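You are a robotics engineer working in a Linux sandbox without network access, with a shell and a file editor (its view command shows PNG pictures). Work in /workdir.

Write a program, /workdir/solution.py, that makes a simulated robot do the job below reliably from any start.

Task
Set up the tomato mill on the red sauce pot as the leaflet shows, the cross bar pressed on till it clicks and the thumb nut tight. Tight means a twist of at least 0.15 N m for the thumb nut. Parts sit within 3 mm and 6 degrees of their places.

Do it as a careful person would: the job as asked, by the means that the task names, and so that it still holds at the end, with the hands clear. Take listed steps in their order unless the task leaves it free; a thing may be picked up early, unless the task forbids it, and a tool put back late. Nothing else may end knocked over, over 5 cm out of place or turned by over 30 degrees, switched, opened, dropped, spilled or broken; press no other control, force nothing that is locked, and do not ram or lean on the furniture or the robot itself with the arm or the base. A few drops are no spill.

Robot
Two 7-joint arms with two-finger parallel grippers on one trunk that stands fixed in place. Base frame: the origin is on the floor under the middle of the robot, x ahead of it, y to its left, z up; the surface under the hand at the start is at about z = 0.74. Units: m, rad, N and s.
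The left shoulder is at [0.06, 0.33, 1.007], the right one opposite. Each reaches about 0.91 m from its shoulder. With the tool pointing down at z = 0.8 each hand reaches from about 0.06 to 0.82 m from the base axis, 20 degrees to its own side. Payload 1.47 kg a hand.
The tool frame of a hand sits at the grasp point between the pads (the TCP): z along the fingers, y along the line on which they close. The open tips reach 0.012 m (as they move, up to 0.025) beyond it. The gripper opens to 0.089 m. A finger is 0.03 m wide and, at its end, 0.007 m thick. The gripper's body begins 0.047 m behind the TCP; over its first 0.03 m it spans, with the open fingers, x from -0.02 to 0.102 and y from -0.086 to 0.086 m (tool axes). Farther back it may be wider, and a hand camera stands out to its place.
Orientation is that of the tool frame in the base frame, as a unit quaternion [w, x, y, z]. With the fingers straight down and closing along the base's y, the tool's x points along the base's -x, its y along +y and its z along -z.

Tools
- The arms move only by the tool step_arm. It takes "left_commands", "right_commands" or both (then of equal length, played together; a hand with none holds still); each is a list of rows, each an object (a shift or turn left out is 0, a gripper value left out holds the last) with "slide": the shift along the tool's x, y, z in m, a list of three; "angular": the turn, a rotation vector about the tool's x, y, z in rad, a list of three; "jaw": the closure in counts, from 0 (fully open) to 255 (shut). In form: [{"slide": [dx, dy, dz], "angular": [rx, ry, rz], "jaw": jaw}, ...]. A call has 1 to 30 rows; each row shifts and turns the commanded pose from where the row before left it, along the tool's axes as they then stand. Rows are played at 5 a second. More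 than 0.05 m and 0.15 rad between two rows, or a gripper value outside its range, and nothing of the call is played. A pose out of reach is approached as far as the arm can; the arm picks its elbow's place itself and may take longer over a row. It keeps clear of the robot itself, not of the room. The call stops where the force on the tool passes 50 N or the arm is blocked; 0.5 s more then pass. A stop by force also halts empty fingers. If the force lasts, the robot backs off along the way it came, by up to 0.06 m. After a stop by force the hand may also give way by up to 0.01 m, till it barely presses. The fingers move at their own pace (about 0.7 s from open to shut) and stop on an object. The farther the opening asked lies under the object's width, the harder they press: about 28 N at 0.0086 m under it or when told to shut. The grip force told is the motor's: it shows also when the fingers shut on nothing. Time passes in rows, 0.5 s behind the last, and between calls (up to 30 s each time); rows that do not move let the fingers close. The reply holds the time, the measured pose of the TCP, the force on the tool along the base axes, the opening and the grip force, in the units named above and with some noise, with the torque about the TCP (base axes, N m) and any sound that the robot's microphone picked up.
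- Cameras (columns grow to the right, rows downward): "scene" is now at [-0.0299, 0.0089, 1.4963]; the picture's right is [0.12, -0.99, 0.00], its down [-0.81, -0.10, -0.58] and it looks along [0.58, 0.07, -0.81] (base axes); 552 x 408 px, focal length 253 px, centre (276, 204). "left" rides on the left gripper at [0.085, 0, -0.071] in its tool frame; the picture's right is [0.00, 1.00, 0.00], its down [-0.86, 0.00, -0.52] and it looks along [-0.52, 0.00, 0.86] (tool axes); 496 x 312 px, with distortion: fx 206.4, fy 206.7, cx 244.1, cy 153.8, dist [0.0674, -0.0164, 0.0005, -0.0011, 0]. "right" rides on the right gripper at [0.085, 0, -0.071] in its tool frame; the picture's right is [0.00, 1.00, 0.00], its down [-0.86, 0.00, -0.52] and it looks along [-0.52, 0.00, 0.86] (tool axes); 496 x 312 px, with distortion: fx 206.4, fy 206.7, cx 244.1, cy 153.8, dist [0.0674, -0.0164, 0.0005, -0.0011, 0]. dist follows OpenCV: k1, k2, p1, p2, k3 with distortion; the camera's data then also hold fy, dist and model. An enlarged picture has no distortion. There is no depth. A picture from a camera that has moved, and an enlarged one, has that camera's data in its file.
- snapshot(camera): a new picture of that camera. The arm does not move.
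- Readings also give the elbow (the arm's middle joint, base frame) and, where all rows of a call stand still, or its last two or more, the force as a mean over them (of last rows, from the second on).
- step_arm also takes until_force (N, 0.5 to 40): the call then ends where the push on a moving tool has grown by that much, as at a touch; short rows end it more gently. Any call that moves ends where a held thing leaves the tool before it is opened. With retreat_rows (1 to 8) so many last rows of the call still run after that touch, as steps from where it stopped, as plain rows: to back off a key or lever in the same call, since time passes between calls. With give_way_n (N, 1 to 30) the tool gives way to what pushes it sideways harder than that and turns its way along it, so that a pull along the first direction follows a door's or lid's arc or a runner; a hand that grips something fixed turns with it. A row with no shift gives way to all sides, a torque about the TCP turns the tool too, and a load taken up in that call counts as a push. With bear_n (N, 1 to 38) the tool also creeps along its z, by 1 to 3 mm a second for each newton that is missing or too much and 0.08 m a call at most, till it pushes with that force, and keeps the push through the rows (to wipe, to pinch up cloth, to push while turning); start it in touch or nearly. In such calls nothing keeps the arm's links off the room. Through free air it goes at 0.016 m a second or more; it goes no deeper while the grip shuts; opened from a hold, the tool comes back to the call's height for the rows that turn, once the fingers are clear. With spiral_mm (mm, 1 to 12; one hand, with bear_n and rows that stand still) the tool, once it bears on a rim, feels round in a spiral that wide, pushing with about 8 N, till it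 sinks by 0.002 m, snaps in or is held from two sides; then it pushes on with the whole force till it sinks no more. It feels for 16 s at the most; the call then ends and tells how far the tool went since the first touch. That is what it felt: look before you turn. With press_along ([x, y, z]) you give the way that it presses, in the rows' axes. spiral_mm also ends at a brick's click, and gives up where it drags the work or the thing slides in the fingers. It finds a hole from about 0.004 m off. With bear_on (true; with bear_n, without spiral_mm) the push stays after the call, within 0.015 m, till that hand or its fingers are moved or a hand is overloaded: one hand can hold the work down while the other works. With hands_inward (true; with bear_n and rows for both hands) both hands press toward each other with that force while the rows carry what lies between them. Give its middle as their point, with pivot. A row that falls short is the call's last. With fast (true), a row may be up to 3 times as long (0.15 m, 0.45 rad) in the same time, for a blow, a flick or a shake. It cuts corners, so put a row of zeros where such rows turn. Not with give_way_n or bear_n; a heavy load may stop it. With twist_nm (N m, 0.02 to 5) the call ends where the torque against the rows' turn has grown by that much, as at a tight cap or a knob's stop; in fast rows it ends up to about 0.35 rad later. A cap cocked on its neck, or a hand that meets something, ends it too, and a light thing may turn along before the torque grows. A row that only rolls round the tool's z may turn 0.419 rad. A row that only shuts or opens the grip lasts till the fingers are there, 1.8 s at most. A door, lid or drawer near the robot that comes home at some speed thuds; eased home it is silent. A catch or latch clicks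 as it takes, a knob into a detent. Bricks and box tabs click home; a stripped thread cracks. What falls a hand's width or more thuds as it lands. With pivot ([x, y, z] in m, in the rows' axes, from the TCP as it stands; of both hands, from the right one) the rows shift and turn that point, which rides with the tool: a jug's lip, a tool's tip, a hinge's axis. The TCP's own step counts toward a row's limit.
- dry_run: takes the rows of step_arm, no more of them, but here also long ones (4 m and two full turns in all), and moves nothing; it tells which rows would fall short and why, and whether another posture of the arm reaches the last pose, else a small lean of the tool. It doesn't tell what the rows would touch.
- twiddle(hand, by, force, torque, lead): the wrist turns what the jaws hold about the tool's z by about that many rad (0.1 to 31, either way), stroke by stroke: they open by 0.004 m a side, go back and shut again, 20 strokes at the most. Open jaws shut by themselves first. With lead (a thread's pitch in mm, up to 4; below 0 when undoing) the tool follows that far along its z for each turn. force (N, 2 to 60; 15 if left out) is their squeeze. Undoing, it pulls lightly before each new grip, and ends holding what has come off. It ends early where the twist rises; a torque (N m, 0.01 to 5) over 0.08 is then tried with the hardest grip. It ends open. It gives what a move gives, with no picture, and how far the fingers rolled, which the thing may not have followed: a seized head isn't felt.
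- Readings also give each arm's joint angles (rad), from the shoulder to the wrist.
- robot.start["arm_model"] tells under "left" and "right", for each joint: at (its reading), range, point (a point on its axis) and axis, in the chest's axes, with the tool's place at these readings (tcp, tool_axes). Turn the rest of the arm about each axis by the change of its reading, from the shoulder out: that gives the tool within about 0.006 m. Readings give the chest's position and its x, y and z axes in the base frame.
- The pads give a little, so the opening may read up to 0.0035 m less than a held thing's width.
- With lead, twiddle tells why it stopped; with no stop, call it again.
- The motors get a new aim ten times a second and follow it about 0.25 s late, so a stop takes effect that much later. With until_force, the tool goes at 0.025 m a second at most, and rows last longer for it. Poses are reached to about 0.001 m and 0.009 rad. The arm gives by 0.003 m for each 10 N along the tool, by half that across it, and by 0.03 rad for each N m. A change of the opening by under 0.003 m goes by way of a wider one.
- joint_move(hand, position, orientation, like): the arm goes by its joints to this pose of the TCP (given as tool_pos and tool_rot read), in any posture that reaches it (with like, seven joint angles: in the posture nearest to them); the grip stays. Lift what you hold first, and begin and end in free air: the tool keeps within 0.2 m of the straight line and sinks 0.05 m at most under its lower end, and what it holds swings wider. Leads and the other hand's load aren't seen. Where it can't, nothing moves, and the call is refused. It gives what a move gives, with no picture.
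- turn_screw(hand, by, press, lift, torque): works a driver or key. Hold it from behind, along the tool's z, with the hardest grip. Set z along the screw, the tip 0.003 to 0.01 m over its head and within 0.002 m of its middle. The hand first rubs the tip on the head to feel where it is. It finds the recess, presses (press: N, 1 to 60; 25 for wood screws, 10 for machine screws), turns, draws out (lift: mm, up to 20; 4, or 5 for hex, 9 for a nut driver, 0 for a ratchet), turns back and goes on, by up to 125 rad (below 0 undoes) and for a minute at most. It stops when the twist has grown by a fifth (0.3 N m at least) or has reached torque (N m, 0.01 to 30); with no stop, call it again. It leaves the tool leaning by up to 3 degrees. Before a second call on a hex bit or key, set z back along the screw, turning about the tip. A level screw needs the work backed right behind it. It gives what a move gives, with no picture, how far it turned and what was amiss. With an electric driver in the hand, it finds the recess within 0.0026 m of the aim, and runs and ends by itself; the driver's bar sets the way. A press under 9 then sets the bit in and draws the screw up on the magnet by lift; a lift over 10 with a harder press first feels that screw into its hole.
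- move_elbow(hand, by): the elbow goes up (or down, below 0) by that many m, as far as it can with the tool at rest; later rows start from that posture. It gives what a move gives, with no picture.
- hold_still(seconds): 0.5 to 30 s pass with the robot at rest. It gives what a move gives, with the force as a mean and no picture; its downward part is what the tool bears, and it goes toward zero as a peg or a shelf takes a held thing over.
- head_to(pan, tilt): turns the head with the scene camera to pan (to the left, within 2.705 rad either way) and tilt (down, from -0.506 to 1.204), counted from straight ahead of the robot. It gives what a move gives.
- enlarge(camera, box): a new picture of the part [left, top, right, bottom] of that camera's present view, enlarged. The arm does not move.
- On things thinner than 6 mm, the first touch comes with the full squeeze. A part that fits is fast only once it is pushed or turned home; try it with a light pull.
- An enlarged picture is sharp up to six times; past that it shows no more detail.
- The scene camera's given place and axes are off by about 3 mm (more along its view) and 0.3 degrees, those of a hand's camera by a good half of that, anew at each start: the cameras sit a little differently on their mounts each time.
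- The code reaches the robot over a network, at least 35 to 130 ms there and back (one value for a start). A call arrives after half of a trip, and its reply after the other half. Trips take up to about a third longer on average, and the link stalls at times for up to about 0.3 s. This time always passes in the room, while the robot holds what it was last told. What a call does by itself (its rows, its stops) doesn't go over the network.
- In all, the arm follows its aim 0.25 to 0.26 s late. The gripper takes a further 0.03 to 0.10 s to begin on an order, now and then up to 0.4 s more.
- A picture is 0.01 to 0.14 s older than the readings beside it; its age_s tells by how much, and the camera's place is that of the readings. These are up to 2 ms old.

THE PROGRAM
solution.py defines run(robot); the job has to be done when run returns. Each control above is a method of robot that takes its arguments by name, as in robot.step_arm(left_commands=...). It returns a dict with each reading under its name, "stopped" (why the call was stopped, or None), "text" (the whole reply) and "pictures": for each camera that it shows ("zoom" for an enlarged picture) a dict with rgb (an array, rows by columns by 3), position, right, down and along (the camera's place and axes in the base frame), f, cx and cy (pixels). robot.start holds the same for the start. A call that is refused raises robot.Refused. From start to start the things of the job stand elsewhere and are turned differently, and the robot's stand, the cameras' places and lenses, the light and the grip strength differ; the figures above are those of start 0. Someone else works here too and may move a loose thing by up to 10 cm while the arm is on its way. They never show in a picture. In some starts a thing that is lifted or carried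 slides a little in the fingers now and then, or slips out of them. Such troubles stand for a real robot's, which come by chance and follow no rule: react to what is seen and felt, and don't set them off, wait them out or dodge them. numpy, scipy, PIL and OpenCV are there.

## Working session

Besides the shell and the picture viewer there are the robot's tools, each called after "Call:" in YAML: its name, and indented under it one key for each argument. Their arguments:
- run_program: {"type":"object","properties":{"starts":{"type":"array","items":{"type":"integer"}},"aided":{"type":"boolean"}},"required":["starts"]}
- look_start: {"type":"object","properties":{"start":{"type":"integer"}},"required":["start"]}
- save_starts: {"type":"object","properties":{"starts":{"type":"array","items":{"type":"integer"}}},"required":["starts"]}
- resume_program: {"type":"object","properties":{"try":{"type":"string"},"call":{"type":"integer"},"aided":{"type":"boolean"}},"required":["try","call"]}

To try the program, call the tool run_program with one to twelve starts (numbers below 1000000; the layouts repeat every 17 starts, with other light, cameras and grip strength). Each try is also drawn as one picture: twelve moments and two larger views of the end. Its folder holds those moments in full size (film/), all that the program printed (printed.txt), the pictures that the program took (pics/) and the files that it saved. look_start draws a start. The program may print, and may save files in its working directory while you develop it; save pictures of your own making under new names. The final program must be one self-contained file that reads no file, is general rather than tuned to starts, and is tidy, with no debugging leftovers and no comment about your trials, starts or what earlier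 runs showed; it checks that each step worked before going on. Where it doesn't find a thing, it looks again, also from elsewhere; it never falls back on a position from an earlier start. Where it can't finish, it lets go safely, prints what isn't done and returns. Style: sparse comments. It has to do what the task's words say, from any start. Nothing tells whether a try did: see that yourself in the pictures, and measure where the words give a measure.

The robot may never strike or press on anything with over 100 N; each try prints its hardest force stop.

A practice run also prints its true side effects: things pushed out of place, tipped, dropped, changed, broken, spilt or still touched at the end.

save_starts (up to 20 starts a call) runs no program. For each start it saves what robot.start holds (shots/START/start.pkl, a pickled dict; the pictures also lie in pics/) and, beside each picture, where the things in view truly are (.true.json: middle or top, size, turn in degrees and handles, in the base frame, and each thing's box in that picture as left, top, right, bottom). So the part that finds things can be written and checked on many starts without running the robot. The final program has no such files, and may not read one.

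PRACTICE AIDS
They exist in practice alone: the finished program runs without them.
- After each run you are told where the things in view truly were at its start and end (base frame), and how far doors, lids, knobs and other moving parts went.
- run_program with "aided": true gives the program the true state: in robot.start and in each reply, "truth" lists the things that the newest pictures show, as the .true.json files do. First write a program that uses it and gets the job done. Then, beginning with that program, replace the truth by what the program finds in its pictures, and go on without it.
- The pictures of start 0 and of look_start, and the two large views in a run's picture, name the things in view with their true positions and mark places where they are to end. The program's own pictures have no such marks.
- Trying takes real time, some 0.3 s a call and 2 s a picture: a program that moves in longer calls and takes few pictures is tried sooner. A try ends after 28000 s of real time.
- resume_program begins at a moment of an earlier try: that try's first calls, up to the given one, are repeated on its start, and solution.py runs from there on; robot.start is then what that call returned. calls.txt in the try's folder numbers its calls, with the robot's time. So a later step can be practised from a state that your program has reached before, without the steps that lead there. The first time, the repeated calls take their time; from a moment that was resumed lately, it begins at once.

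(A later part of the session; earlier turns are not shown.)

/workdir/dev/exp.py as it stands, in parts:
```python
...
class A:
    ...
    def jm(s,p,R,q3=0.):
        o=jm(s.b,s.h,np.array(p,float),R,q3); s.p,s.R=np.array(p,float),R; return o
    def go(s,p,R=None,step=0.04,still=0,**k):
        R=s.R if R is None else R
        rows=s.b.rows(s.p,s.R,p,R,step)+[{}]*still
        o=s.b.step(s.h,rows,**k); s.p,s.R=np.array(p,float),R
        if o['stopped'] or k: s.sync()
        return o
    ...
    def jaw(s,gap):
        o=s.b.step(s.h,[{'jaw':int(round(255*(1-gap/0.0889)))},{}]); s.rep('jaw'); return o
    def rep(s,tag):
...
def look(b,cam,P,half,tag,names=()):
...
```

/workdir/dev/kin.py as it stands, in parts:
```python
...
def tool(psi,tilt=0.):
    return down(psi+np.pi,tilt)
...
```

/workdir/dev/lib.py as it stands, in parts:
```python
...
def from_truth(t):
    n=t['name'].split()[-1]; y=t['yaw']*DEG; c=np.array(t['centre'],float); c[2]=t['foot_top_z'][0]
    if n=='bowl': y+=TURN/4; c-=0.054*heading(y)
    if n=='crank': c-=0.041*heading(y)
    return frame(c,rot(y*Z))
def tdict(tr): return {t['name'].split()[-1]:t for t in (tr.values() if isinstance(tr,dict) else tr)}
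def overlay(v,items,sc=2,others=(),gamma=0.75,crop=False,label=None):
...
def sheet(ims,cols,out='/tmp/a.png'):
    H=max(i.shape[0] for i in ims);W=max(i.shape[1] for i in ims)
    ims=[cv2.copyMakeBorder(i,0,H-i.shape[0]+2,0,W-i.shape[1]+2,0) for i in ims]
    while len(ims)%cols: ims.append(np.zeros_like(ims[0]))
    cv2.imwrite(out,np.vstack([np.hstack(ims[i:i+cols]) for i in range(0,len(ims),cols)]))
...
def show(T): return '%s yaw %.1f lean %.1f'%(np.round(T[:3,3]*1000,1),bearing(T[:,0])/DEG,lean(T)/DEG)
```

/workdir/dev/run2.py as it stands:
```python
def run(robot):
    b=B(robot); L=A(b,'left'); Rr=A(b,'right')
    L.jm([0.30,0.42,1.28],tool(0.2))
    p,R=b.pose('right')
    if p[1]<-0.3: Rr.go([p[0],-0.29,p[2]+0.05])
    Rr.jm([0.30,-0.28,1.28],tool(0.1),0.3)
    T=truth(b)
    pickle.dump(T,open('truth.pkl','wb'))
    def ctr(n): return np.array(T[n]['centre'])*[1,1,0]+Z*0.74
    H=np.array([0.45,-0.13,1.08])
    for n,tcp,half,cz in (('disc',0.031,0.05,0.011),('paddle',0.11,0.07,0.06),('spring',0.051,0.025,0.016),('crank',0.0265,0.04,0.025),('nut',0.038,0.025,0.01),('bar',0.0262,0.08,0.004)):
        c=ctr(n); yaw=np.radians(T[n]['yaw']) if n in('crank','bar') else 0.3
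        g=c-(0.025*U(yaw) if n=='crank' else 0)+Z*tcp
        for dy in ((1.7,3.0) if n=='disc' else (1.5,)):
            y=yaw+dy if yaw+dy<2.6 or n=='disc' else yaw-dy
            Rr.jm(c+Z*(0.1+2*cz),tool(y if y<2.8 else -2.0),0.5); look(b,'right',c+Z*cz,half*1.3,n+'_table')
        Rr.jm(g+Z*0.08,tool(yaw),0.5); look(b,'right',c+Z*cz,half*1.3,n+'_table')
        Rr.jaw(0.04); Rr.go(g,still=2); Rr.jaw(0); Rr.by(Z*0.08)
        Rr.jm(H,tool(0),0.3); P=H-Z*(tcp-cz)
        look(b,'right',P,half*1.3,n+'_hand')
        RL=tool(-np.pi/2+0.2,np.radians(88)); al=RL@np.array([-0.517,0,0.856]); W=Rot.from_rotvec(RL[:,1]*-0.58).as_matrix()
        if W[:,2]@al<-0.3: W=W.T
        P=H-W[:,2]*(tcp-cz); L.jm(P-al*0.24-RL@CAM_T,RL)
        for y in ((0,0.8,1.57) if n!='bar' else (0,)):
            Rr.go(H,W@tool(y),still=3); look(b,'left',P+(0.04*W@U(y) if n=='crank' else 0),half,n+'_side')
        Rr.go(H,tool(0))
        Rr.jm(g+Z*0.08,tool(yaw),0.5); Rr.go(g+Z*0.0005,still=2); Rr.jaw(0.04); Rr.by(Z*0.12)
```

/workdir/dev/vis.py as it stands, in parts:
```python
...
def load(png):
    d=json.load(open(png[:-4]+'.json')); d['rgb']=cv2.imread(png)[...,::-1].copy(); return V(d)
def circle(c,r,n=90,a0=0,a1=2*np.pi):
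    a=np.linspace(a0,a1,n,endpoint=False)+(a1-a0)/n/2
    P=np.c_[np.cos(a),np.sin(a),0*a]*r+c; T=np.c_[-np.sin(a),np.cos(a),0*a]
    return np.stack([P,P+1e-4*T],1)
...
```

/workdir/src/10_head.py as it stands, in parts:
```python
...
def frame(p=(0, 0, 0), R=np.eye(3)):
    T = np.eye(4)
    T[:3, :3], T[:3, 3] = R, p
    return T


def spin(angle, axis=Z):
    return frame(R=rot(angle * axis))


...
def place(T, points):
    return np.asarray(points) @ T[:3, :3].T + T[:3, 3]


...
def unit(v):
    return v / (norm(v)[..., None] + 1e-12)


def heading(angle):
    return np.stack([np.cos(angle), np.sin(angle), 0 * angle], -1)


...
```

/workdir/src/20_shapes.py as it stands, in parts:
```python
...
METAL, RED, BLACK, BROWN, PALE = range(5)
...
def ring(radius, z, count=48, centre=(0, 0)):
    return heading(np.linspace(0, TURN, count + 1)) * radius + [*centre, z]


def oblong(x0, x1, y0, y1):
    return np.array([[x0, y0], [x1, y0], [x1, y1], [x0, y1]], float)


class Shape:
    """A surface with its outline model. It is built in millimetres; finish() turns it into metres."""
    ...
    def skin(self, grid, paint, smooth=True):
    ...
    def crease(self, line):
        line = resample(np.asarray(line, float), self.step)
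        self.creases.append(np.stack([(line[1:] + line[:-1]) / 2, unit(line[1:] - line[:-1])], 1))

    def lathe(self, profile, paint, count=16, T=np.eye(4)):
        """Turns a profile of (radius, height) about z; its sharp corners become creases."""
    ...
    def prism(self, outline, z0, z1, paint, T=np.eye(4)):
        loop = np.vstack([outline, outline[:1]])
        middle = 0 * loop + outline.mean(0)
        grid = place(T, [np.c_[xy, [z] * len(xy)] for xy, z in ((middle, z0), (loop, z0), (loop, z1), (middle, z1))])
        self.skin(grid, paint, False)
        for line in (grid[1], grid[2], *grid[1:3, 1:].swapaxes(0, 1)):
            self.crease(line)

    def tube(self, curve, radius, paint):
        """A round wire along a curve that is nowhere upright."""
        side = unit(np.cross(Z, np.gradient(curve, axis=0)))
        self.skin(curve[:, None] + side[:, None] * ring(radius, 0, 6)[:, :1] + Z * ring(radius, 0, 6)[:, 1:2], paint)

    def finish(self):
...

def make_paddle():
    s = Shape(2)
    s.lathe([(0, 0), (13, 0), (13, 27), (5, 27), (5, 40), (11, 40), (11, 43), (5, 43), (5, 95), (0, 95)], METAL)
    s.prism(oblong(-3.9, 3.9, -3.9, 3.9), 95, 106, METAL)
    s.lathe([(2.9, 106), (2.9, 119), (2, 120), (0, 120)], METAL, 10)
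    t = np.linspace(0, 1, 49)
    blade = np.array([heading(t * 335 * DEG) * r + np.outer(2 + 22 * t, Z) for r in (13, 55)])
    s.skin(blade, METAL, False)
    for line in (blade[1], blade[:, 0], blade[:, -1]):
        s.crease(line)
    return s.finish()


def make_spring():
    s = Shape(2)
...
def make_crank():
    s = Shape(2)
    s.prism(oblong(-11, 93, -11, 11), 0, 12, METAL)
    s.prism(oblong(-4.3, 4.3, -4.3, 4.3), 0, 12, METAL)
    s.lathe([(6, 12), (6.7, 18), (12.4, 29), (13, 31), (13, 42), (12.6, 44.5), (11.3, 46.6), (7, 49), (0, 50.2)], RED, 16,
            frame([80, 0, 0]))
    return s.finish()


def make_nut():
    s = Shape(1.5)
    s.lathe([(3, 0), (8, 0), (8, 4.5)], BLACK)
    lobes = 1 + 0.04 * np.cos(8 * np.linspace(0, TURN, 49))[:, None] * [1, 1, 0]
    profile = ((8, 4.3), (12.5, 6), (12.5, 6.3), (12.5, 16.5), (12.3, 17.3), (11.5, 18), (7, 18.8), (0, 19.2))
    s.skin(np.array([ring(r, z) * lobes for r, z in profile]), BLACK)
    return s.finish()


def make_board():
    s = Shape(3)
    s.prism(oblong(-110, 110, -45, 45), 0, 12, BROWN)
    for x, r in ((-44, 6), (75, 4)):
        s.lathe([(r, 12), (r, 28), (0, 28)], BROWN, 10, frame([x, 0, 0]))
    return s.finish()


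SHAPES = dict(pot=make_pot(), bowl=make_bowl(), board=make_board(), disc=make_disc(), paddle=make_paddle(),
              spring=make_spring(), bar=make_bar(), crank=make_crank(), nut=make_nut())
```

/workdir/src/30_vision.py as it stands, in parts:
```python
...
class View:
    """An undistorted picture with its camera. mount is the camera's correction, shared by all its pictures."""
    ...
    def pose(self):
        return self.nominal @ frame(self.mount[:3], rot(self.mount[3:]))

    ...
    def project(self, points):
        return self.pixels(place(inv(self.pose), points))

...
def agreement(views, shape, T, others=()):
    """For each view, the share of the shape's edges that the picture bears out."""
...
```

View /tmp/a.png

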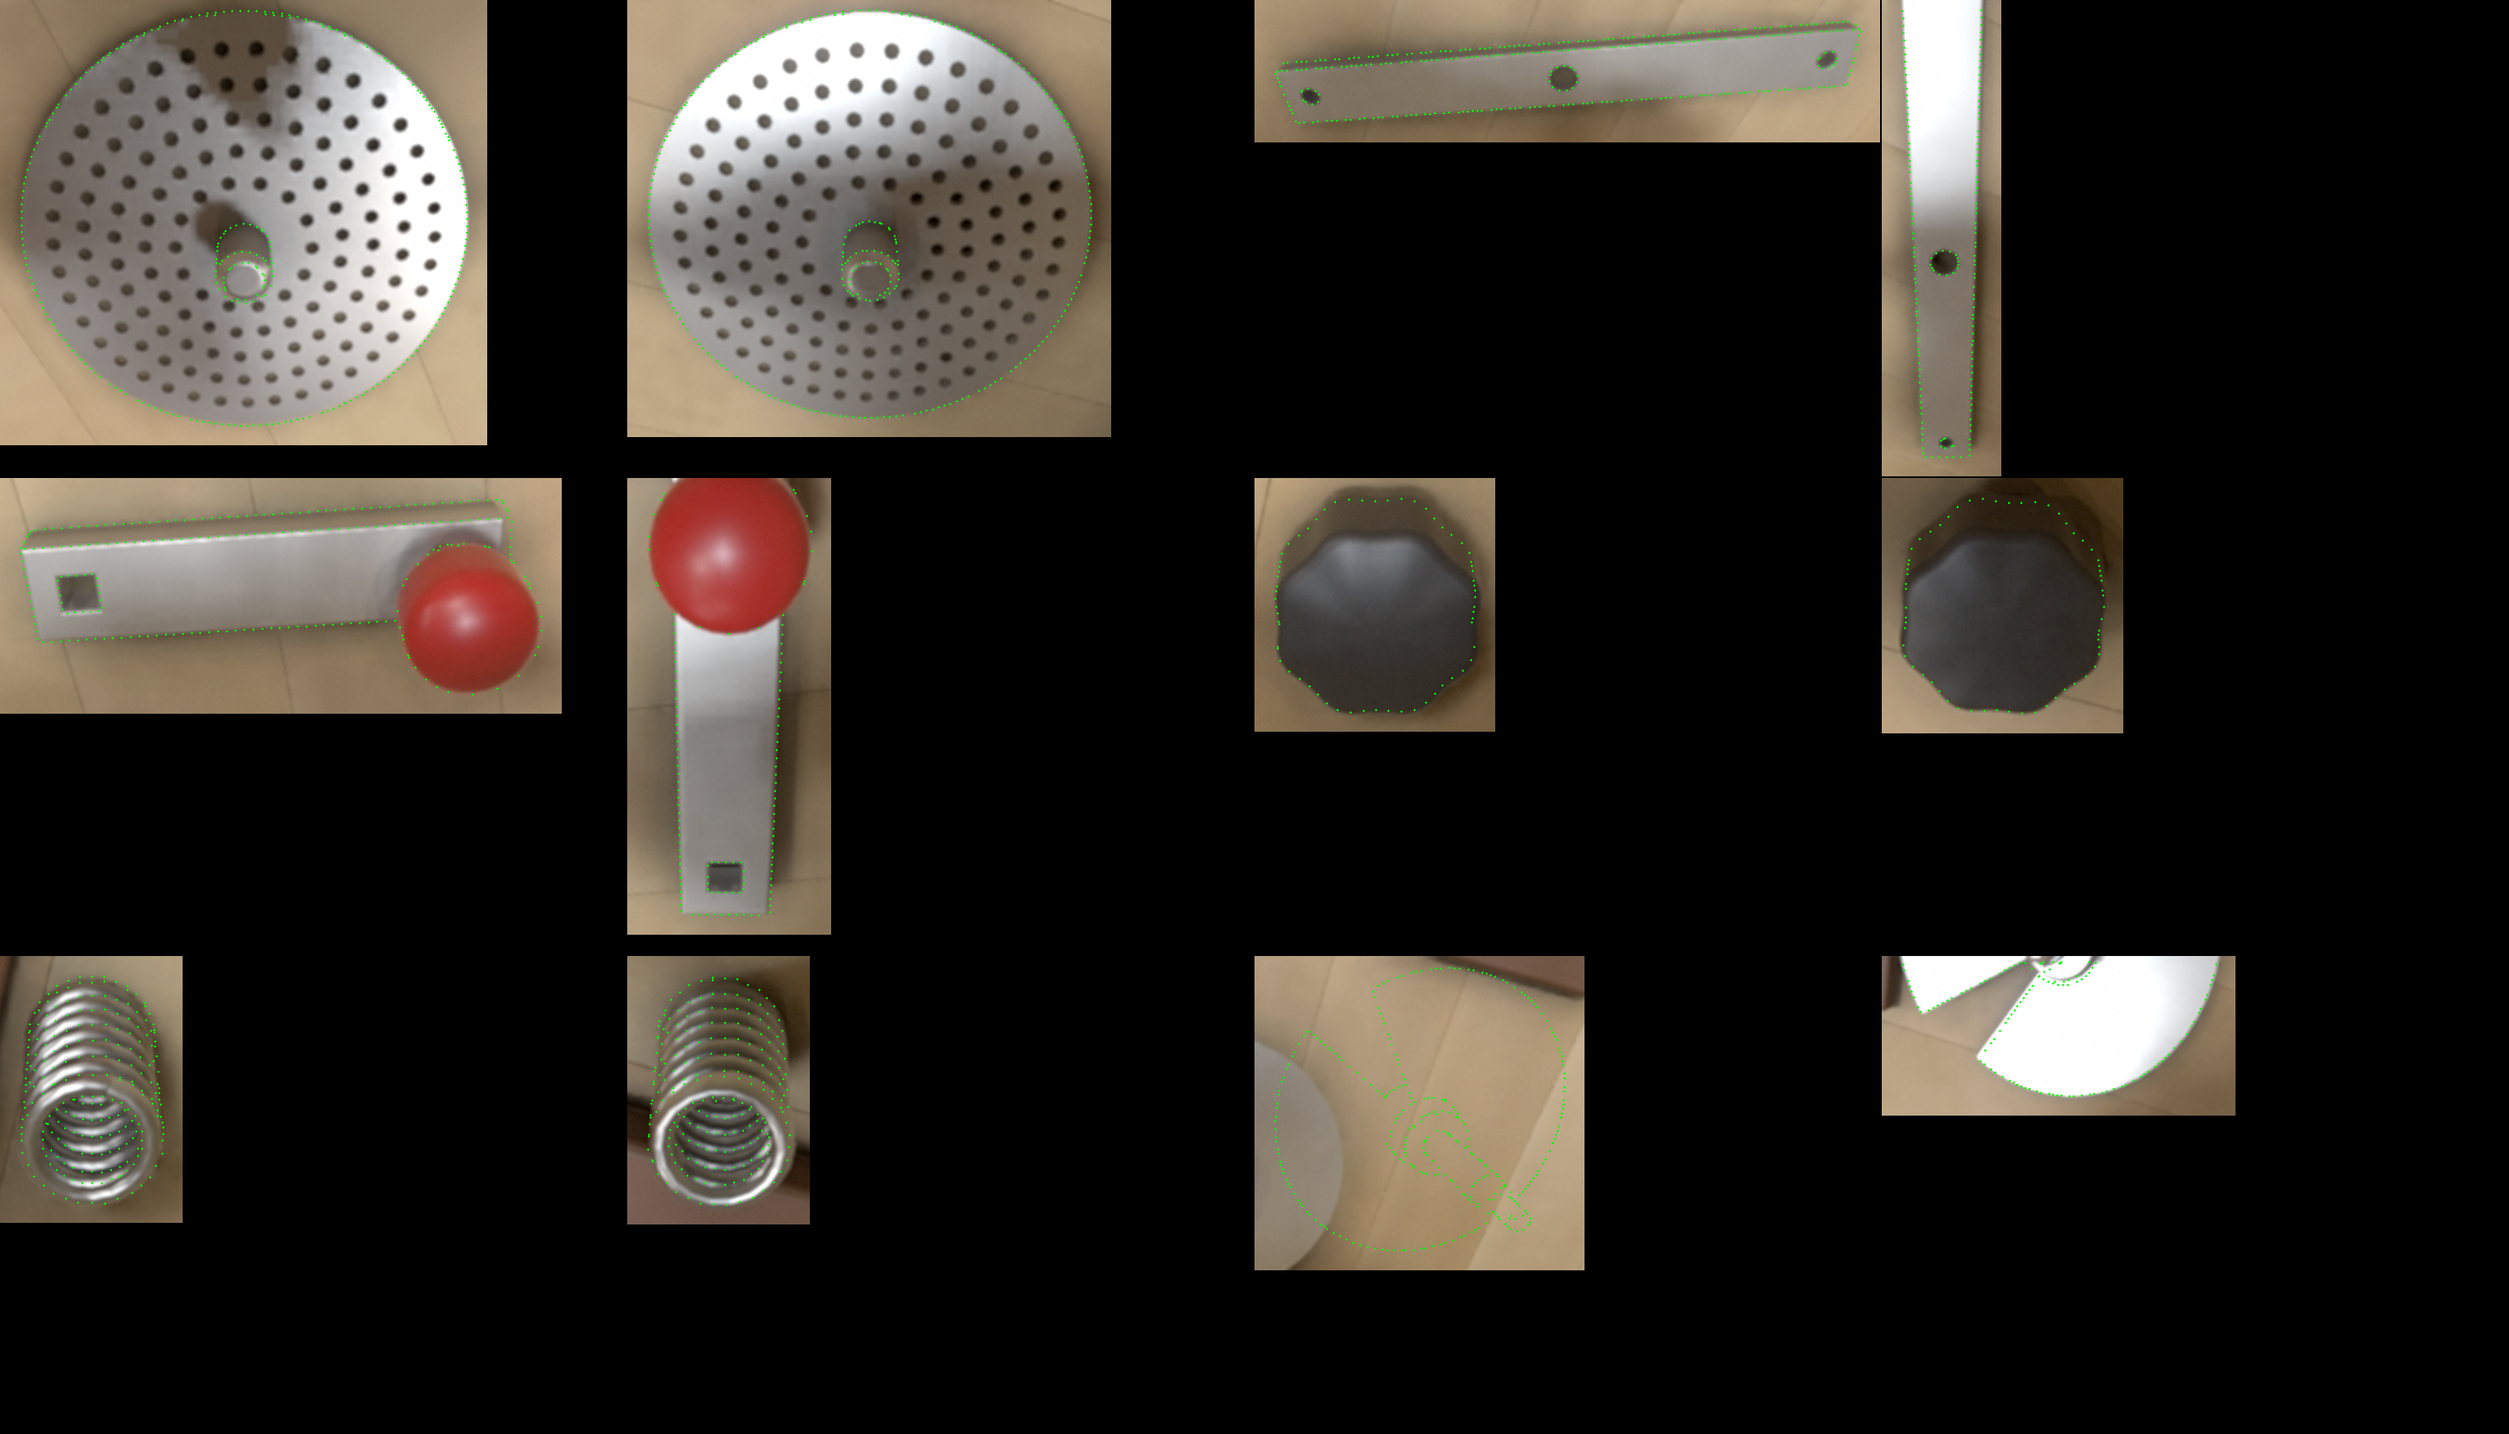

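```bash
cd /workdir; rm /tmp/a.png; cat > dev/rep.py <<'E'
import re
def rep(path,name,body):
    s=open(path).read()
    m=re.search(r'^( *)(def|class) %s\b'%name,s,re.M); ind=m.group(1)
    e=re.search(r'\n\n+(?=%s)'%('|'.join(' '*k+r'\S' for k in range(0,len(ind)+1,4))+r'|\Z'),s[m.start():])
    open(path,'w').write(s[:m.start()]+body.strip('\n')+s[m.start()+e.start():])
def sub(path,a,b):
    s=open(path).read(); assert s.count(a)==1,(s.count(a),a); open(path,'w').write(s.replace(a,b))
E
python3 - <<'E'
exec(open('dev/rep.py').read())
rep('src/20_shapes.py','make_nut','''
def make_nut():
    s = Shape(1.5)
    s.lathe([(3, 0), (8, 0), (8, 4.5)], BLACK)
    lobes = 1 + 0.04 * np.cos(8 * np.linspace(0, TURN, 49))[:, None] * [1, 1, 0]
    rings = np.array([ring(r, z) * lobes for r, z in ((8, 4.3), (12.5, 6), (12.5, 17), (12.2, 17.7), (8, 18.7), (0, 19.2))])
    s.skin(rings, BLACK, False)
    s.skin(rings[1:3], BLACK)
    s.crease(rings[1])
    s.crease(rings[3])
    return s.finish()
''')
sub('src/20_shapes.py','oblong(-11, 93, -11, 11)','oblong(-11, 91, -11, 11)')
E
cat > /tmp/t.py <<'E'
exec(open('/workdir/dev/lib.py').read())
mount=np.array([ 0.0002,-0.0009,-0.002,0.0006,0.0001,-0.0002]); ims=[]
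def g(r,i): return pickle.load(open('runs/'+r+'/log.pkl','rb'))[i]
S=SHAPES['paddle']
for r,i,free in (('011_start17',0,0),('012_start17',1,1)):
    l=g(r,i); v=View(l[3],mount); t=tdict(l[4])['paddle']; T=from_truth(t); print(show(T),t['tilt'])
    T=fit([v],S,T,[.002,.002,.0003,.003,.003,.05],reaches=(2,1,.7)); print(show(T),agreement([v],S,T))
    ims.append(overlay(v,[(S,T)],sc=3,crop=True))
l=g('023_start17',4); v=View(l[3]); T=frame([0.557,-0.391,0.74],rot(154*DEG*Z)); T=fit([v],S,T,[.004,.004,.004,.003,.003,.05],reaches=(5,3,2,1)); ims.append(overlay(v,[(S,T)],sc=4,crop=True))
sheet(ims,3)
E
python3 /tmp/t.py
```

```text
[ 557. -391.  740.] yaw 154.0 lean 0.0 0
[ 557.  -391.3  740.1] yaw 154.5 lean 0.0 [0.4868]
[593.  62. 811.] yaw 97.0 lean 0.0 0
[592.9  61.9 811. ] yaw 97.1 lean 0.0 [0.5037]
```

View /tmp/a.png

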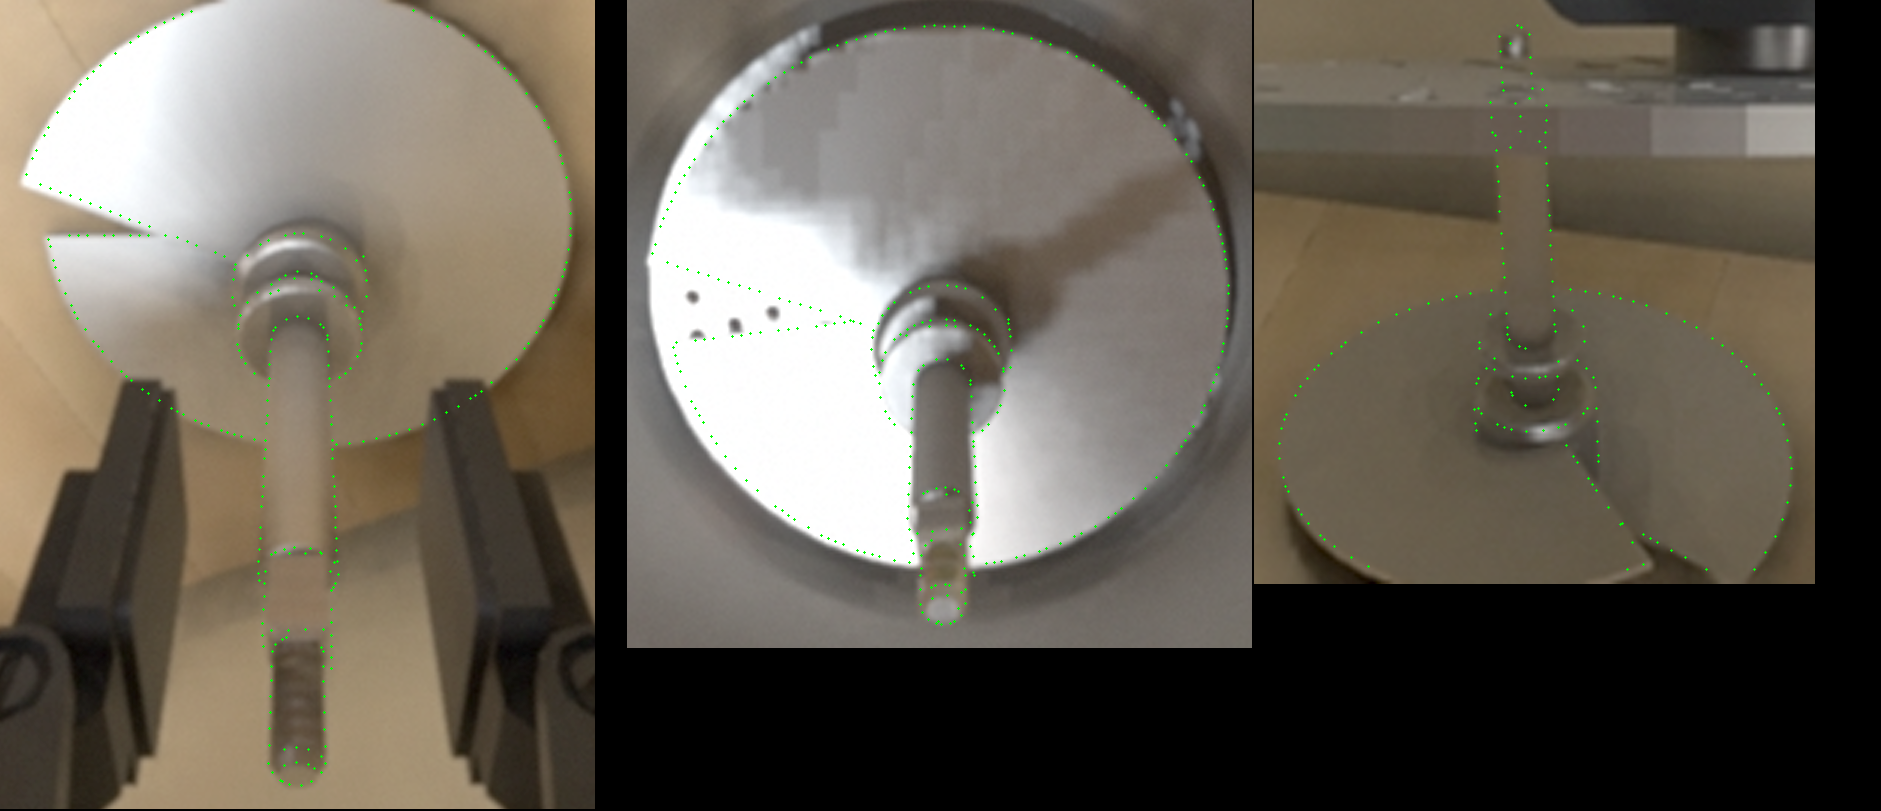

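```bash
cd /workdir; python3 - <<'E'
s=open('dev/run2.py').read()
i=s.index("    for n,tcp,half,cz in"); j=s.index("\n",i)
s=s[:i]+"""    for y in (0,1.5,-1.5):
        Rr.jm([0.635,-0.185,0.9],tool(y),0.3); look(b,'right',[0.635,-0.185,0.75],0.1,'board')
    for n,tcp,half,cz in (('paddle',0.125,0.06,0.06),):"""+s[j:]
s=s.replace("((0,0.8,1.57) if n!='bar' else (0,))","(0,1.57,2.6,-1.57)").replace("        Rr.go(H,tool(0))\n","        look(b,'left',P-W[:,2]*0.035,0.03,'paddle_side'); look(b,'left',P+W[:,2]*0.03,0.03,'paddle_side'); Rr.go(H,tool(0))\n")
open('dev/run2.py','w').write(s)
E
cat dev/base.py dev/kin.py dev/exp.py dev/run2.py | sed -e "s/^    print(h,'jm err.*$/    pass/" -e "s/; s.rep('jaw')//" > solution.py; rm /tmp/a.png
```

```text
(no output)
```

Call:
run_program:
  starts: [34]
  aided: true

```text
start 34: the program ran to its end; ended at 53 s after 35 calls; force stops 0; side effects: none; picture: runs/024_start34/film.png
truly, at the start (base frame, m): sauce pot middle [0.592, 0.063, 0.79], turned -6.0 degrees; mill bowl middle [0.451, 0.38, 0.788], turned 61.0 degrees; sieve disc middle [0.363, -0.13, 0.751], turned 104.0 degrees; mill paddle middle [0.557, -0.391, 0.8], turned 154.0 degrees; coil spring middle [0.693, -0.247, 0.757], turned 87.0 degrees; mill crank middle [0.332, -0.242, 0.765], turned -6.0 degrees; cross bar middle [0.402, -0.346, 0.744], turned 26.0 degrees; thumb nut middle [0.55, -0.226, 0.75], turned 13.0 degrees; drying board middle [0.635, -0.185, 0.754], turned -90.0 degrees
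truly, at the end (base frame, m): sauce pot middle [0.592, 0.063, 0.79], turned -6.0 degrees; mill bowl middle [0.451, 0.38, 0.788], turned 61.0 degrees; sieve disc middle [0.363, -0.13, 0.751], turned 104.0 degrees; mill paddle middle [0.557, -0.391, 0.8], turned 154.0 degrees; coil spring middle [0.693, -0.247, 0.757], turned 87.0 degrees; mill crank middle [0.332, -0.242, 0.765], turned -6.0 degrees; cross bar middle [0.402, -0.346, 0.744], turned 26.0 degrees; thumb nut middle [0.55, -0.226, 0.75], turned 13.0 degrees; drying board middle [0.635, -0.185, 0.754], turned -90.0 degrees
```

```bash
cd /workdir; cat > /tmp/t.py <<'E'
exec(open('/workdir/dev/lib.py').read())
L=pickle.load(open('runs/024_start34/log.pkl','rb')); print([(i,l[0]) for i,l in enumerate(L)])
ims=[]
for i,zc,half in ((6,80,60),(7,80,60),(10,102,30),(11,30,30)):
    l=L[i]; v=View(l[3]); T=tcp(l[2]); c=place(T,[0,0,zc*MM]); up=-T[:3,2]; s=unit(np.cross(c-v.pose[:3,3],up))
    g=np.linspace(-half,half,600)*MM; P=c+g[None,:,None]*s-g[:,None,None]*up
    im=cv2.remap(v.rgb[...,::-1],v.project(P).astype(np.float32),None,cv2.INTER_CUBIC); im=(255*(im/255.)**0.6).astype(np.uint8)
    for k in range(-half,half+1,10):
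        x=int(round((k+half)/2/half*599))
        for j in range(-half,half+1,10): cv2.circle(im,(x,int(round((j+half)/2/half*599))),1,(0,255,255),-1)
    ims.append(im); print(i,l[2]['right_finger_gap'])
sheet(ims,2)
E
python3 /tmp/t.py
```

```text
[(0, 'board'), (1, 'board'), (2, 'board'), (3, 'paddle_table'), (4, 'paddle_table'), (5, 'paddle_hand'), (6, 'paddle_side'), (7, 'paddle_side'), (8, 'paddle_side'), (9, 'paddle_side'), (10, 'paddle_side'), (11, 'paddle_side')]
6 0.0002
7 0.0002
10 0.0002
11 0.0002
```

View /tmp/a.png

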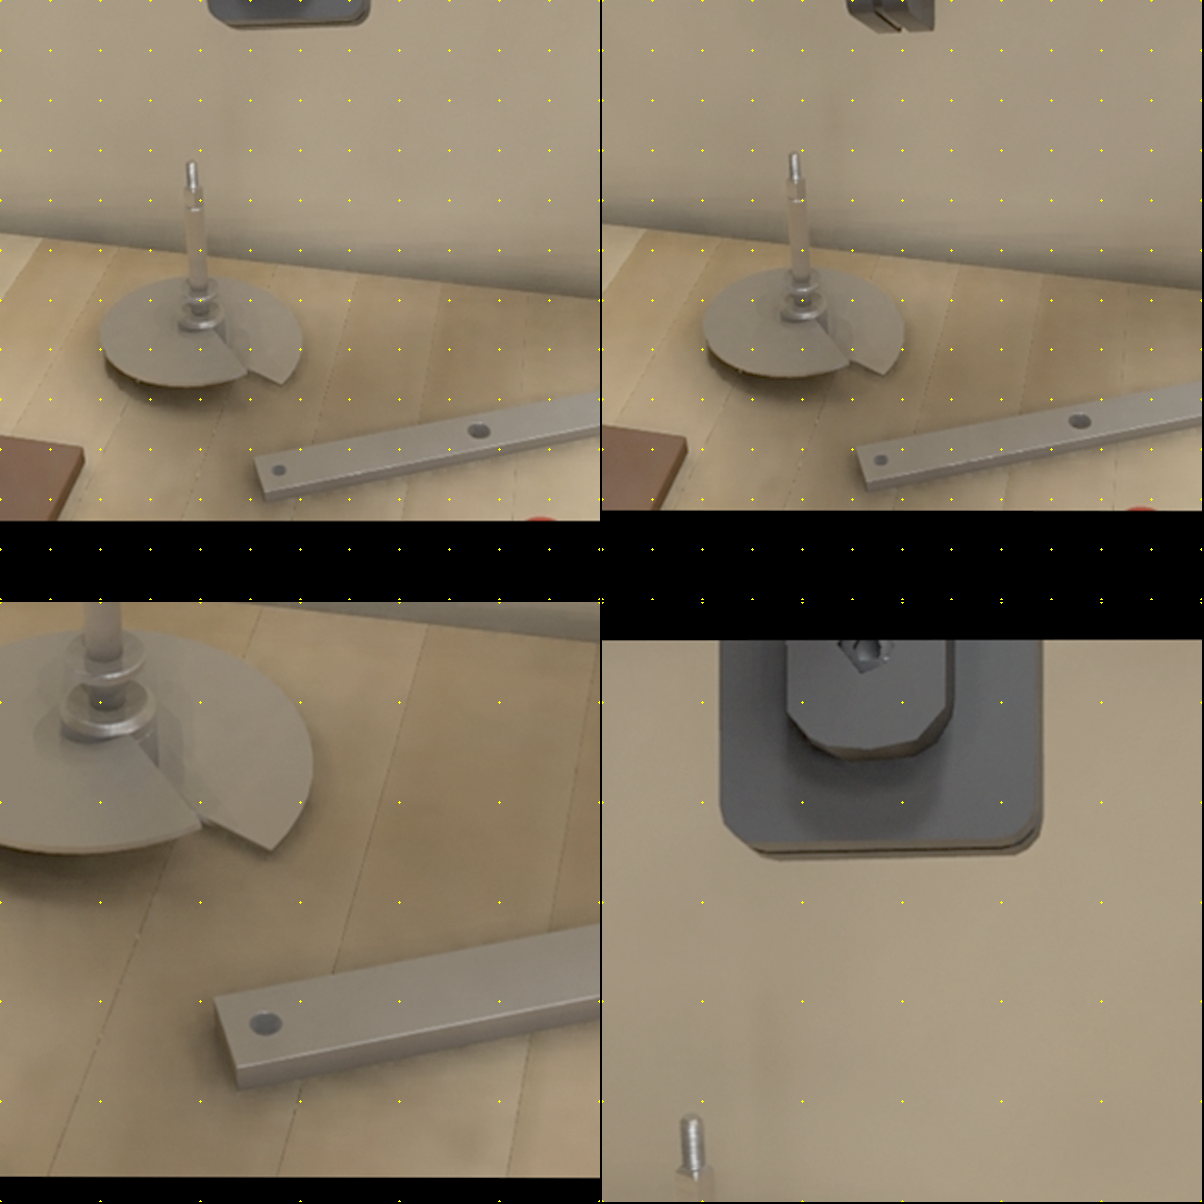

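```bash
cd /workdir; sed -n 10,24p runs/024_start34/calls.txt | cut -c1-260; cat runs/024_start34/printed.txt | head
```

```text
10 21.0 s joint_move
11 21.0 s enlarge
12 23.5 s joint_move
13 23.6 s enlarge
14 24.9 s step_arm
15 26.0 s step_arm
16 27.4 s step_arm
17 28.4 s step_arm
18 30.1 s joint_move
19 30.1 s enlarge
20 33.3 s joint_move
21 35.5 s step_arm
22 35.5 s enlarge
23 39.1 s step_arm
24 39.2 s enlarge
```

```bash
cd /workdir; rm /tmp/a.png; cat >> dev/lib.py <<'E'
def tune(make,theta,steps,groups,rounds=4):
    """groups: [views,T,doubt,calibrate]"""
    def val(th):
        S=make(**th); return sum(agreement(g[0],S,g[1]).sum() for g in groups)/sum(len(g[0]) for g in groups)
    for r in range(rounds):
        S=make(**theta)
        for g in groups: g[1]=fit(g[0],S,g[1],g[2],calibrate=g[3],reaches=(2,1,.7))
        for k in steps:
            d=np.array([-3,-2,-1,0,1,2,3])*steps[k]*(1 if r<2 else .5); v=[val({**theta,k:theta[k]+x}) for x in d]
            v=np.convolve(np.pad(v,1,'edge'),[.2,.6,.2],'valid'); theta[k]=round(float(theta[k]+d[np.argmax(v)]),2)
        print(round(val(theta),4),theta,flush=True)
    return make(**theta)
def logged(r): return pickle.load(open('/workdir/runs/'+r+'/log.pkl','rb'))
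E
cat > /tmp/t.py <<'E'
exec(open('/workdir/dev/lib.py').read())
m17=np.array([ 0.0002,-0.0009,-0.002,0.0006,0.0001,-0.0002]); m34=np.zeros(6); l34=np.zeros(6)
L=logged('024_start34')
def board(hx,hy,p1,p2,r1,r2,top):
    s = Shape(3); s.prism(oblong(-hx, hx, -hy, hy), 0, 12, BROWN)
    for x, r in ((p1, r1), (p2, r2)): s.lathe([(r, 12), (r, top), (0, top)], BROWN, 10, frame([x, 0, 0]))
    return s.finish()
flat=[.01,.01,.0001,.001,.001,.3]
G=[[[View(l[3],m34) for l in L[:3]],frame([.635,-.185,.74],rot(-90*DEG*Z)),flat,True]]
G[0][1]=fit(G[0][0],SHAPES['board'],G[0][1],flat,calibrate=True,reaches=(5,3,2,1))
B=tune(board,dict(hx=110,hy=45,p1=-44,p2=75,r1=6,r2=4,top=28),dict(p1=1.5,p2=1.5,r1=.4,r2=.4,top=.7),G,3); print(m34,show(G[0][1]))
ims=[overlay(G[0][0][0],[(B,G[0][1])],sc=1.5,crop=True)]
def paddle(rh,zh,rc,c0,c1,rs,sq,rt,rb,a0,a1,z0,z1):
    s = Shape(2)
    s.lathe([(0, 0), (rh, 0), (rh, zh), (rs, zh), (rs, c0), (rc, c0), (rc, c1), (rs, c1), (rs, 95), (0, 95)], METAL)
    s.prism(oblong(-sq, sq, -sq, sq), 95, 106, METAL)
    s.lathe([(rt, 106), (rt, 119), (2, 120), (0, 120)], METAL, 10)
    t = np.linspace(0, 1, 49)
    blade = np.array([heading((a0+t * (a1-a0)) * DEG) * r + np.outer(z0 + (z1-z0) * t, Z) for r in (rh, rb)])
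    s.skin(blade, METAL, False)
    for line in (blade[1], blade[:, 0], blade[:, -1]): s.crease(line)
    return s.finish()
T=frame([.557,-.391,.74],rot(154.3*DEG*Z)); fix=[.0003,.0003,.00005,.001,.001,.002]
G=[[[View(L[i][3],m34) for i in (3,4)],T,fix,False],[[View(L[i][3],l34) for i in (6,10)],T,[1e-5]*6,True],
   [[View(logged('011_start17')[0][3],m17)],T,fix,False],[[View(logged('023_start17')[8][3],m17)],frame([.6325,-.352,.74],rot(156*DEG*Z)),fix,False],
   [[View(logged('012_start17')[1][3],m17)],frame([.593,.062,.811],rot(97*DEG*Z)),fix,False]]
G[1][1]=fit(G[1][0],SHAPES['paddle'],T,[1e-5]*6,calibrate=True,reaches=(6,4,2))
S=tune(paddle,dict(rh=12.5,zh=27,rc=11,c0=40,c1=43,rs=5,sq=3.9,rt=2.9,rb=55,a0=0,a1=335,z0=2,z1=24),dict(z1=.6,a1=.8,z0=.4,a0=.5,rb=.15,rh=.3,zh=.5,rc=.2,c0=.4,c1=.4,rs=.1,sq=.1,rt=.1),G)
ims+=[overlay(g[0][-1],[(S,g[1])],sc=2,crop=True) for g in G[:3]]
sheet(ims,2)
E
python3 /tmp/t.py
```

```text
0.7854 {'hx': 110, 'hy': 45, 'p1': -45.5, 'p2': 75.0, 'r1': 6.4, 'r2': 3.2, 'top': 27.3}
0.7878 {'hx': 110, 'hy': 45, 'p1': -45.5, 'p2': 75.0, 'r1': 6.4, 'r2': 2.0, 'top': 27.3}
0.7913 {'hx': 110, 'hy': 45, 'p1': -45.5, 'p2': 73.5, 'r1': 6.4, 'r2': 1.4, 'top': 26.95}
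[ 0.0002 -0.0021  0.0017  0.0009  0.0008  0.0002] [ 635.2 -184.8  740. ] yaw -90.3 lean 0.0
0.598 {'rh': 11.6, 'zh': 27.5, 'rc': 10.8, 'c0': 41.2, 'c1': 42.2, 'rs': 4.9, 'sq': 3.6, 'rt': 2.8, 'rb': 55.15, 'a0': -1.0, 'a1': 335.8, 'z0': 2.8, 'z1': 25.2}
0.6579 {'rh': 10.7, 'zh': 28.0, 'rc': 11.0, 'c0': 40.4, 'c1': 42.6, 'rs': 4.8, 'sq': 3.3, 'rt': 2.8, 'rb': 55.15, 'a0': -1.0, 'a1': 335.8, 'z0': 3.6, 'z1': 24.6}
0.6717 {'rh': 10.85, 'zh': 28.25, 'rc': 10.7, 'c0': 40.6, 'c1': 42.6, 'rs': 4.8, 'sq': 3.25, 'rt': 2.8, 'rb': 55.23, 'a0': -1.0, 'a1': 336.2, 'z0': 3.8, 'z1': 24.6}
0.6909 {'rh': 10.7, 'zh': 28.25, 'rc': 10.7, 'c0': 40.4, 'c1': 42.8, 'rs': 4.85, 'sq': 3.4, 'rt': 2.8, 'rb': 55.3, 'a0': -0.75, 'a1': 336.2, 'z0': 3.8, 'z1': 24.6}
```

View /tmp/a.png

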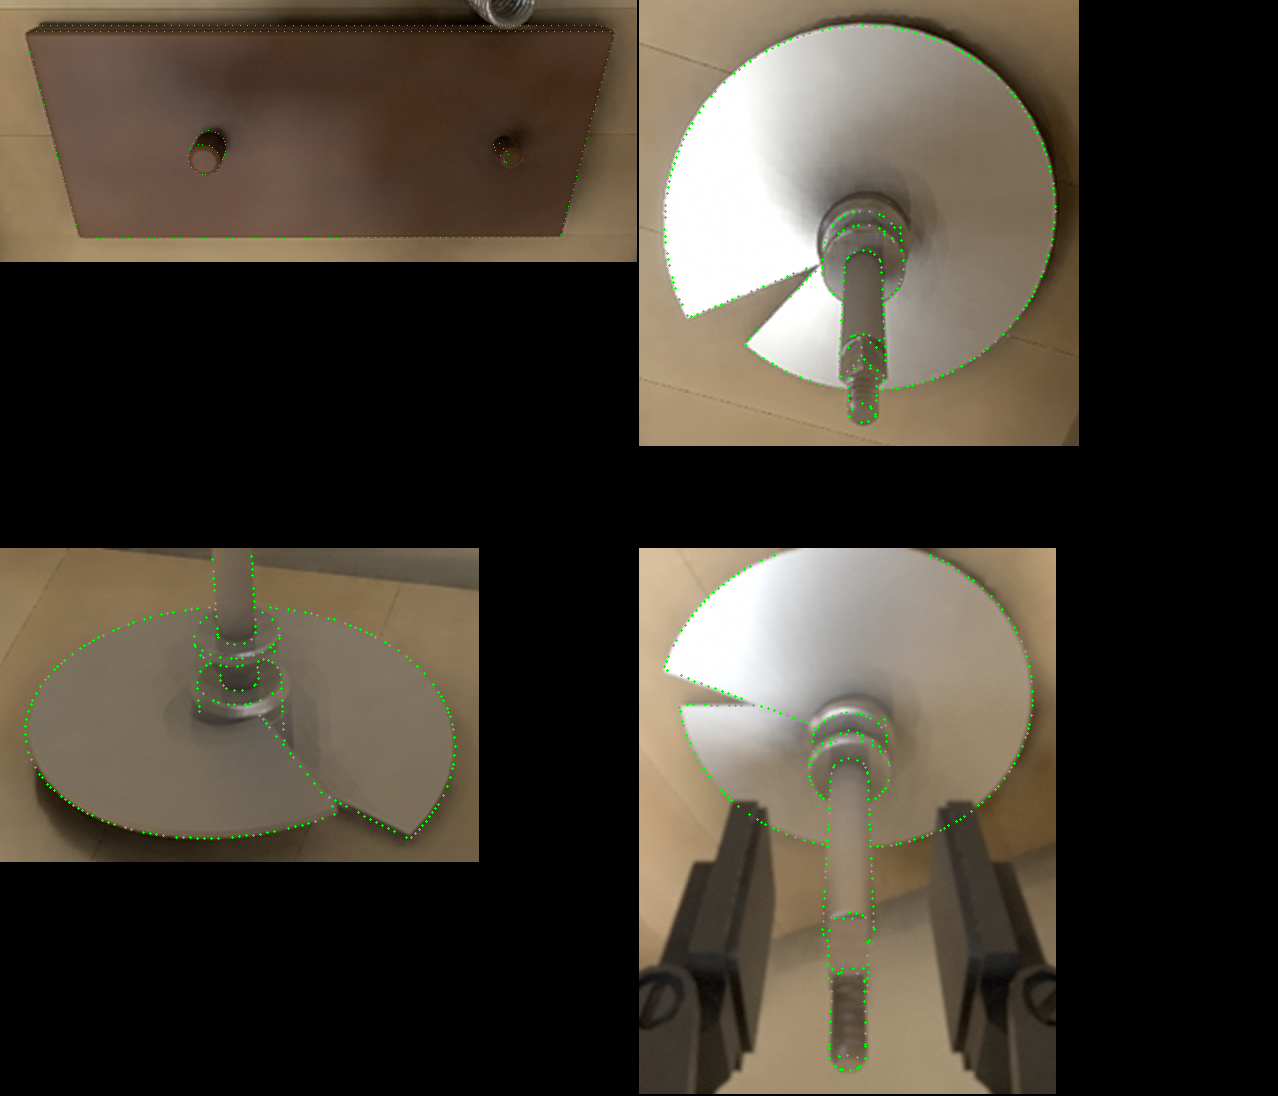

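```bash
cd /workdir; rm /tmp/a.png; python3 - <<'E'
exec(open('dev/rep.py').read())
rep('src/20_shapes.py','make_paddle','''
def make_paddle():
    s = Shape(2)
    s.lathe([(7, 0), (12, 0), (12, 26.5), (10.7, 28), (4.9, 28)], METAL)
    s.lathe([(4.9, 28), (4.9, 40.3), (10.8, 40.3), (10.8, 42.8), (4.9, 42.8), (4.9, 95), (0, 95)], METAL)
    s.prism(oblong(-3.5, 3.5, -3.5, 3.5), 95, 106, METAL)
    s.lathe([(2.85, 106), (2.85, 119), (2, 120), (0, 120)], METAL, 10)
    t = np.linspace(0, 1, 49)
    blade = np.array([heading(t * 336 * DEG) * r + np.outer(3.7 + 21 * t, Z) for r in (12, 55.2)])
    s.skin(blade, METAL, False)
    for line in (blade[1], blade[:, 0], blade[:, -1]):
        s.crease(line)
    return s.finish()
''')
sub('src/20_shapes.py','((-44, 6), (75, 4))','((-45, 6), (75, 4.5))')
E
cat > /tmp/t.py <<'E'
exec(open('/workdir/dev/lib.py').read())
L=logged('004_start0'); m=np.zeros(6); flat=[.01,.01,.0001,.001,.001,.3]
def bowl(ri,ro,zl,R,zr,rt,ew,e1,ez0,ez1,py,pr,pz,h0,h1,hz0,hz1,hw,tw,tz0,tz1,g0,ga,gb,gz,wb):
    s = Shape(3.5)
    s.lathe([(ri, zl), (ro, zl)], METAL, 40)
    s.skin(np.array([ring(r, z, 40) for r, z in ((wb, 0), (R-.2, 75))]), METAL)
    s.tube(ring(R, zr, 128), rt, METAL)
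    for side in (1, -1):
        s.prism(oblong(-ew, ew, 93.5 * side, e1 * side), ez0, ez1, METAL)
        s.lathe([(pr, ez1), (pr, pz-3), (pr*.87, pz-1.5), (1.5, pz-.4), (0, pz)], METAL, 10, frame([0, py * side, 0]))
    for angle in (60, 180, 300):
        s.prism(oblong(h0, h1, -hw, hw), hz0, hz1, METAL, spin(angle * DEG))
    s.prism(oblong(92, g0, -tw, tw), tz0, tz1, METAL)
    s.lathe([(0, g0), (ga, g0), ((ga+gb)/2, 150), (gb, 185), (gb-.5, 198), (8, 203), (0, 205)], BLACK, 12, frame([0, 0, gz], rot(Y * TURN / 4)))
    return s.finish()
T=frame([0.451,0.38,0.74]-0.054*heading(151*DEG),rot(151*DEG*Z)); vs=[View(l[3],m) for l in L if l[0]=='bowl']
T=fit(vs,SHAPES['bowl'],T,flat,calibrate=True,reaches=(5,3,1.5,.8)); G=[[vs,T,flat,True]]
th=dict(ri=53.5,ro=59.4,zl=4,R=93.5,zr=77,rt=1.7,ew=12,e1=113,ez0=79,ez1=83,py=103,pr=3,pz=97,h0=75,h1=96,hz0=34,hz1=37,hw=8,tw=9,tz0=68,tz1=72,g0=119,ga=9,gb=11.5,gz=70,wb=60)
S=tune(bowl,th,dict(ri=.3,ro=.3,zl=.5,R=.2,zr=.3,rt=.15,ew=.2,e1=.2,ez0=1,ez1=.3,py=.2,h1=.6,hz0=1,hz1=1,hw=.5,tw=.4,tz0=.5,tz1=.5,g0=.7,ga=.4,gb=.4,gz=.4,wb=1),G,3); print(m,show(G[0][1]))
ims=[overlay(vs[i],[(S,G[0][1])],sc=1.8,crop=True) for i in (1,2)]
def pot(R,zr,rt,gy,gx,gz,gr,wr):
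    s = Shape(5)
    s.lathe([(0, 0), (80, 0), (wr, 6), (88, 98)], RED, 40); s.creases = []
    s.tube(ring(R, zr, 96), rt, RED)
    for side in (1, -1):
        grip = np.array([[86, -gy-2], [gx-13, -gy], [gx-5, -gy+2], [gx-1, -gy+8], [gx, -10], [gx, 0]], float)
        grip = np.vstack([grip, grip[-2::-1] * [1, -1]]) * side
        s.tube(np.c_[grip, [gz] * len(grip)], gr, RED)
    return s.finish()
T=frame([.592,.063,.74],rot(-6*DEG*Z)); vs=[View(l[3],m) for l in L if l[0]=='pot']; G=[[vs,T,flat,False]]
S=tune(pot,dict(R=87.5,zr=98,rt=2.2,gy=29,gx=119,gz=82,gr=5.5,wr=86),dict(R=.2,zr=.3,rt=.2,gy=1,gx=.7,gz=1,gr=.4,wr=1),G,3); print(show(G[0][1]))
ims+=[overlay(vs[i],[(S,G[0][1])],sc=1.8,crop=True) for i in (1,3)]
sheet(ims,2)
E
time python3 /tmp/t.py
```

```text
0.6381 {'ri': 53.2, 'ro': 59.1, 'zl': 4.0, 'R': 94.1, 'zr': 77.0, 'rt': 1.25, 'ew': 11.8, 'e1': 112.4, 'ez0': 81.0, 'ez1': 82.7, 'py': 102.4, 'pr': 3, 'pz': 97, 'h0': 75, 'h1': 96.0, 'hz0': 37.0, 'hz1': 37.0, 'hw': 8.0, 'tw': 7.8, 'tz0': 69.5, 'tz1': 72.5, 'g0': 117.6, 'ga': 8.6, 'gb': 11.1, 'gz': 70.0, 'wb': 57.0}
0.6979 {'ri': 53.2, 'ro': 59.1, 'zl': 4.0, 'R': 94.1, 'zr': 77.0, 'rt': 0.95, 'ew': 11.4, 'e1': 111.8, 'ez0': 78.0, 'ez1': 83.0, 'py': 102.0, 'pr': 3, 'pz': 97, 'h0': 75, 'h1': 96.6, 'hz0': 37.0, 'hz1': 35.0, 'hw': 7.5, 'tw': 7.8, 'tz0': 69.5, 'tz1': 71.5, 'g0': 117.6, 'ga': 8.6, 'gb': 11.1, 'gz': 69.6, 'wb': 55.0}
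0.7235 {'ri': 53.35, 'ro': 58.8, 'zl': 3.5, 'R': 94.1, 'zr': 77.15, 'rt': 0.95, 'ew': 11.6, 'e1': 111.7, 'ez0': 77.5, 'ez1': 83.15, 'py': 102.1, 'pr': 3, 'pz': 97, 'h0': 75, 'h1': 96.6, 'hz0': 37.0, 'hz1': 36.5, 'hw': 8.25, 'tw': 8.0, 'tz0': 69.75, 'tz1': 70.75, 'g0': 117.6, 'ga': 8.8, 'gb': 11.3, 'gz': 69.6, 'wb': 55.0}
[-0.0009 -0.0013  0.0005  0.0006  0.0016  0.0001] [497.4 354.7 740.1] yaw 150.9 lean 0.1
0.5716 {'R': 87.5, 'zr': 98.3, 'rt': 1.6, 'gy': 26.0, 'gx': 121.1, 'gz': 81.0, 'gr': 5.1, 'wr': 89.0}
0.5967 {'R': 87.5, 'zr': 98.9, 'rt': 1.6, 'gy': 24.0, 'gx': 121.1, 'gz': 81.0, 'gr': 4.7, 'wr': 89.0}
0.6288 {'R': 87.3, 'zr': 99.2, 'rt': 1.7, 'gy': 24.0, 'gx': 120.4, 'gz': 81.0, 'gr': 4.5, 'wr': 89.0}
[593.   63.2 740.1] yaw -6.8 lean 0.0
real	2m0.596s
user	1m58.573s
sys	0m2.148s
```

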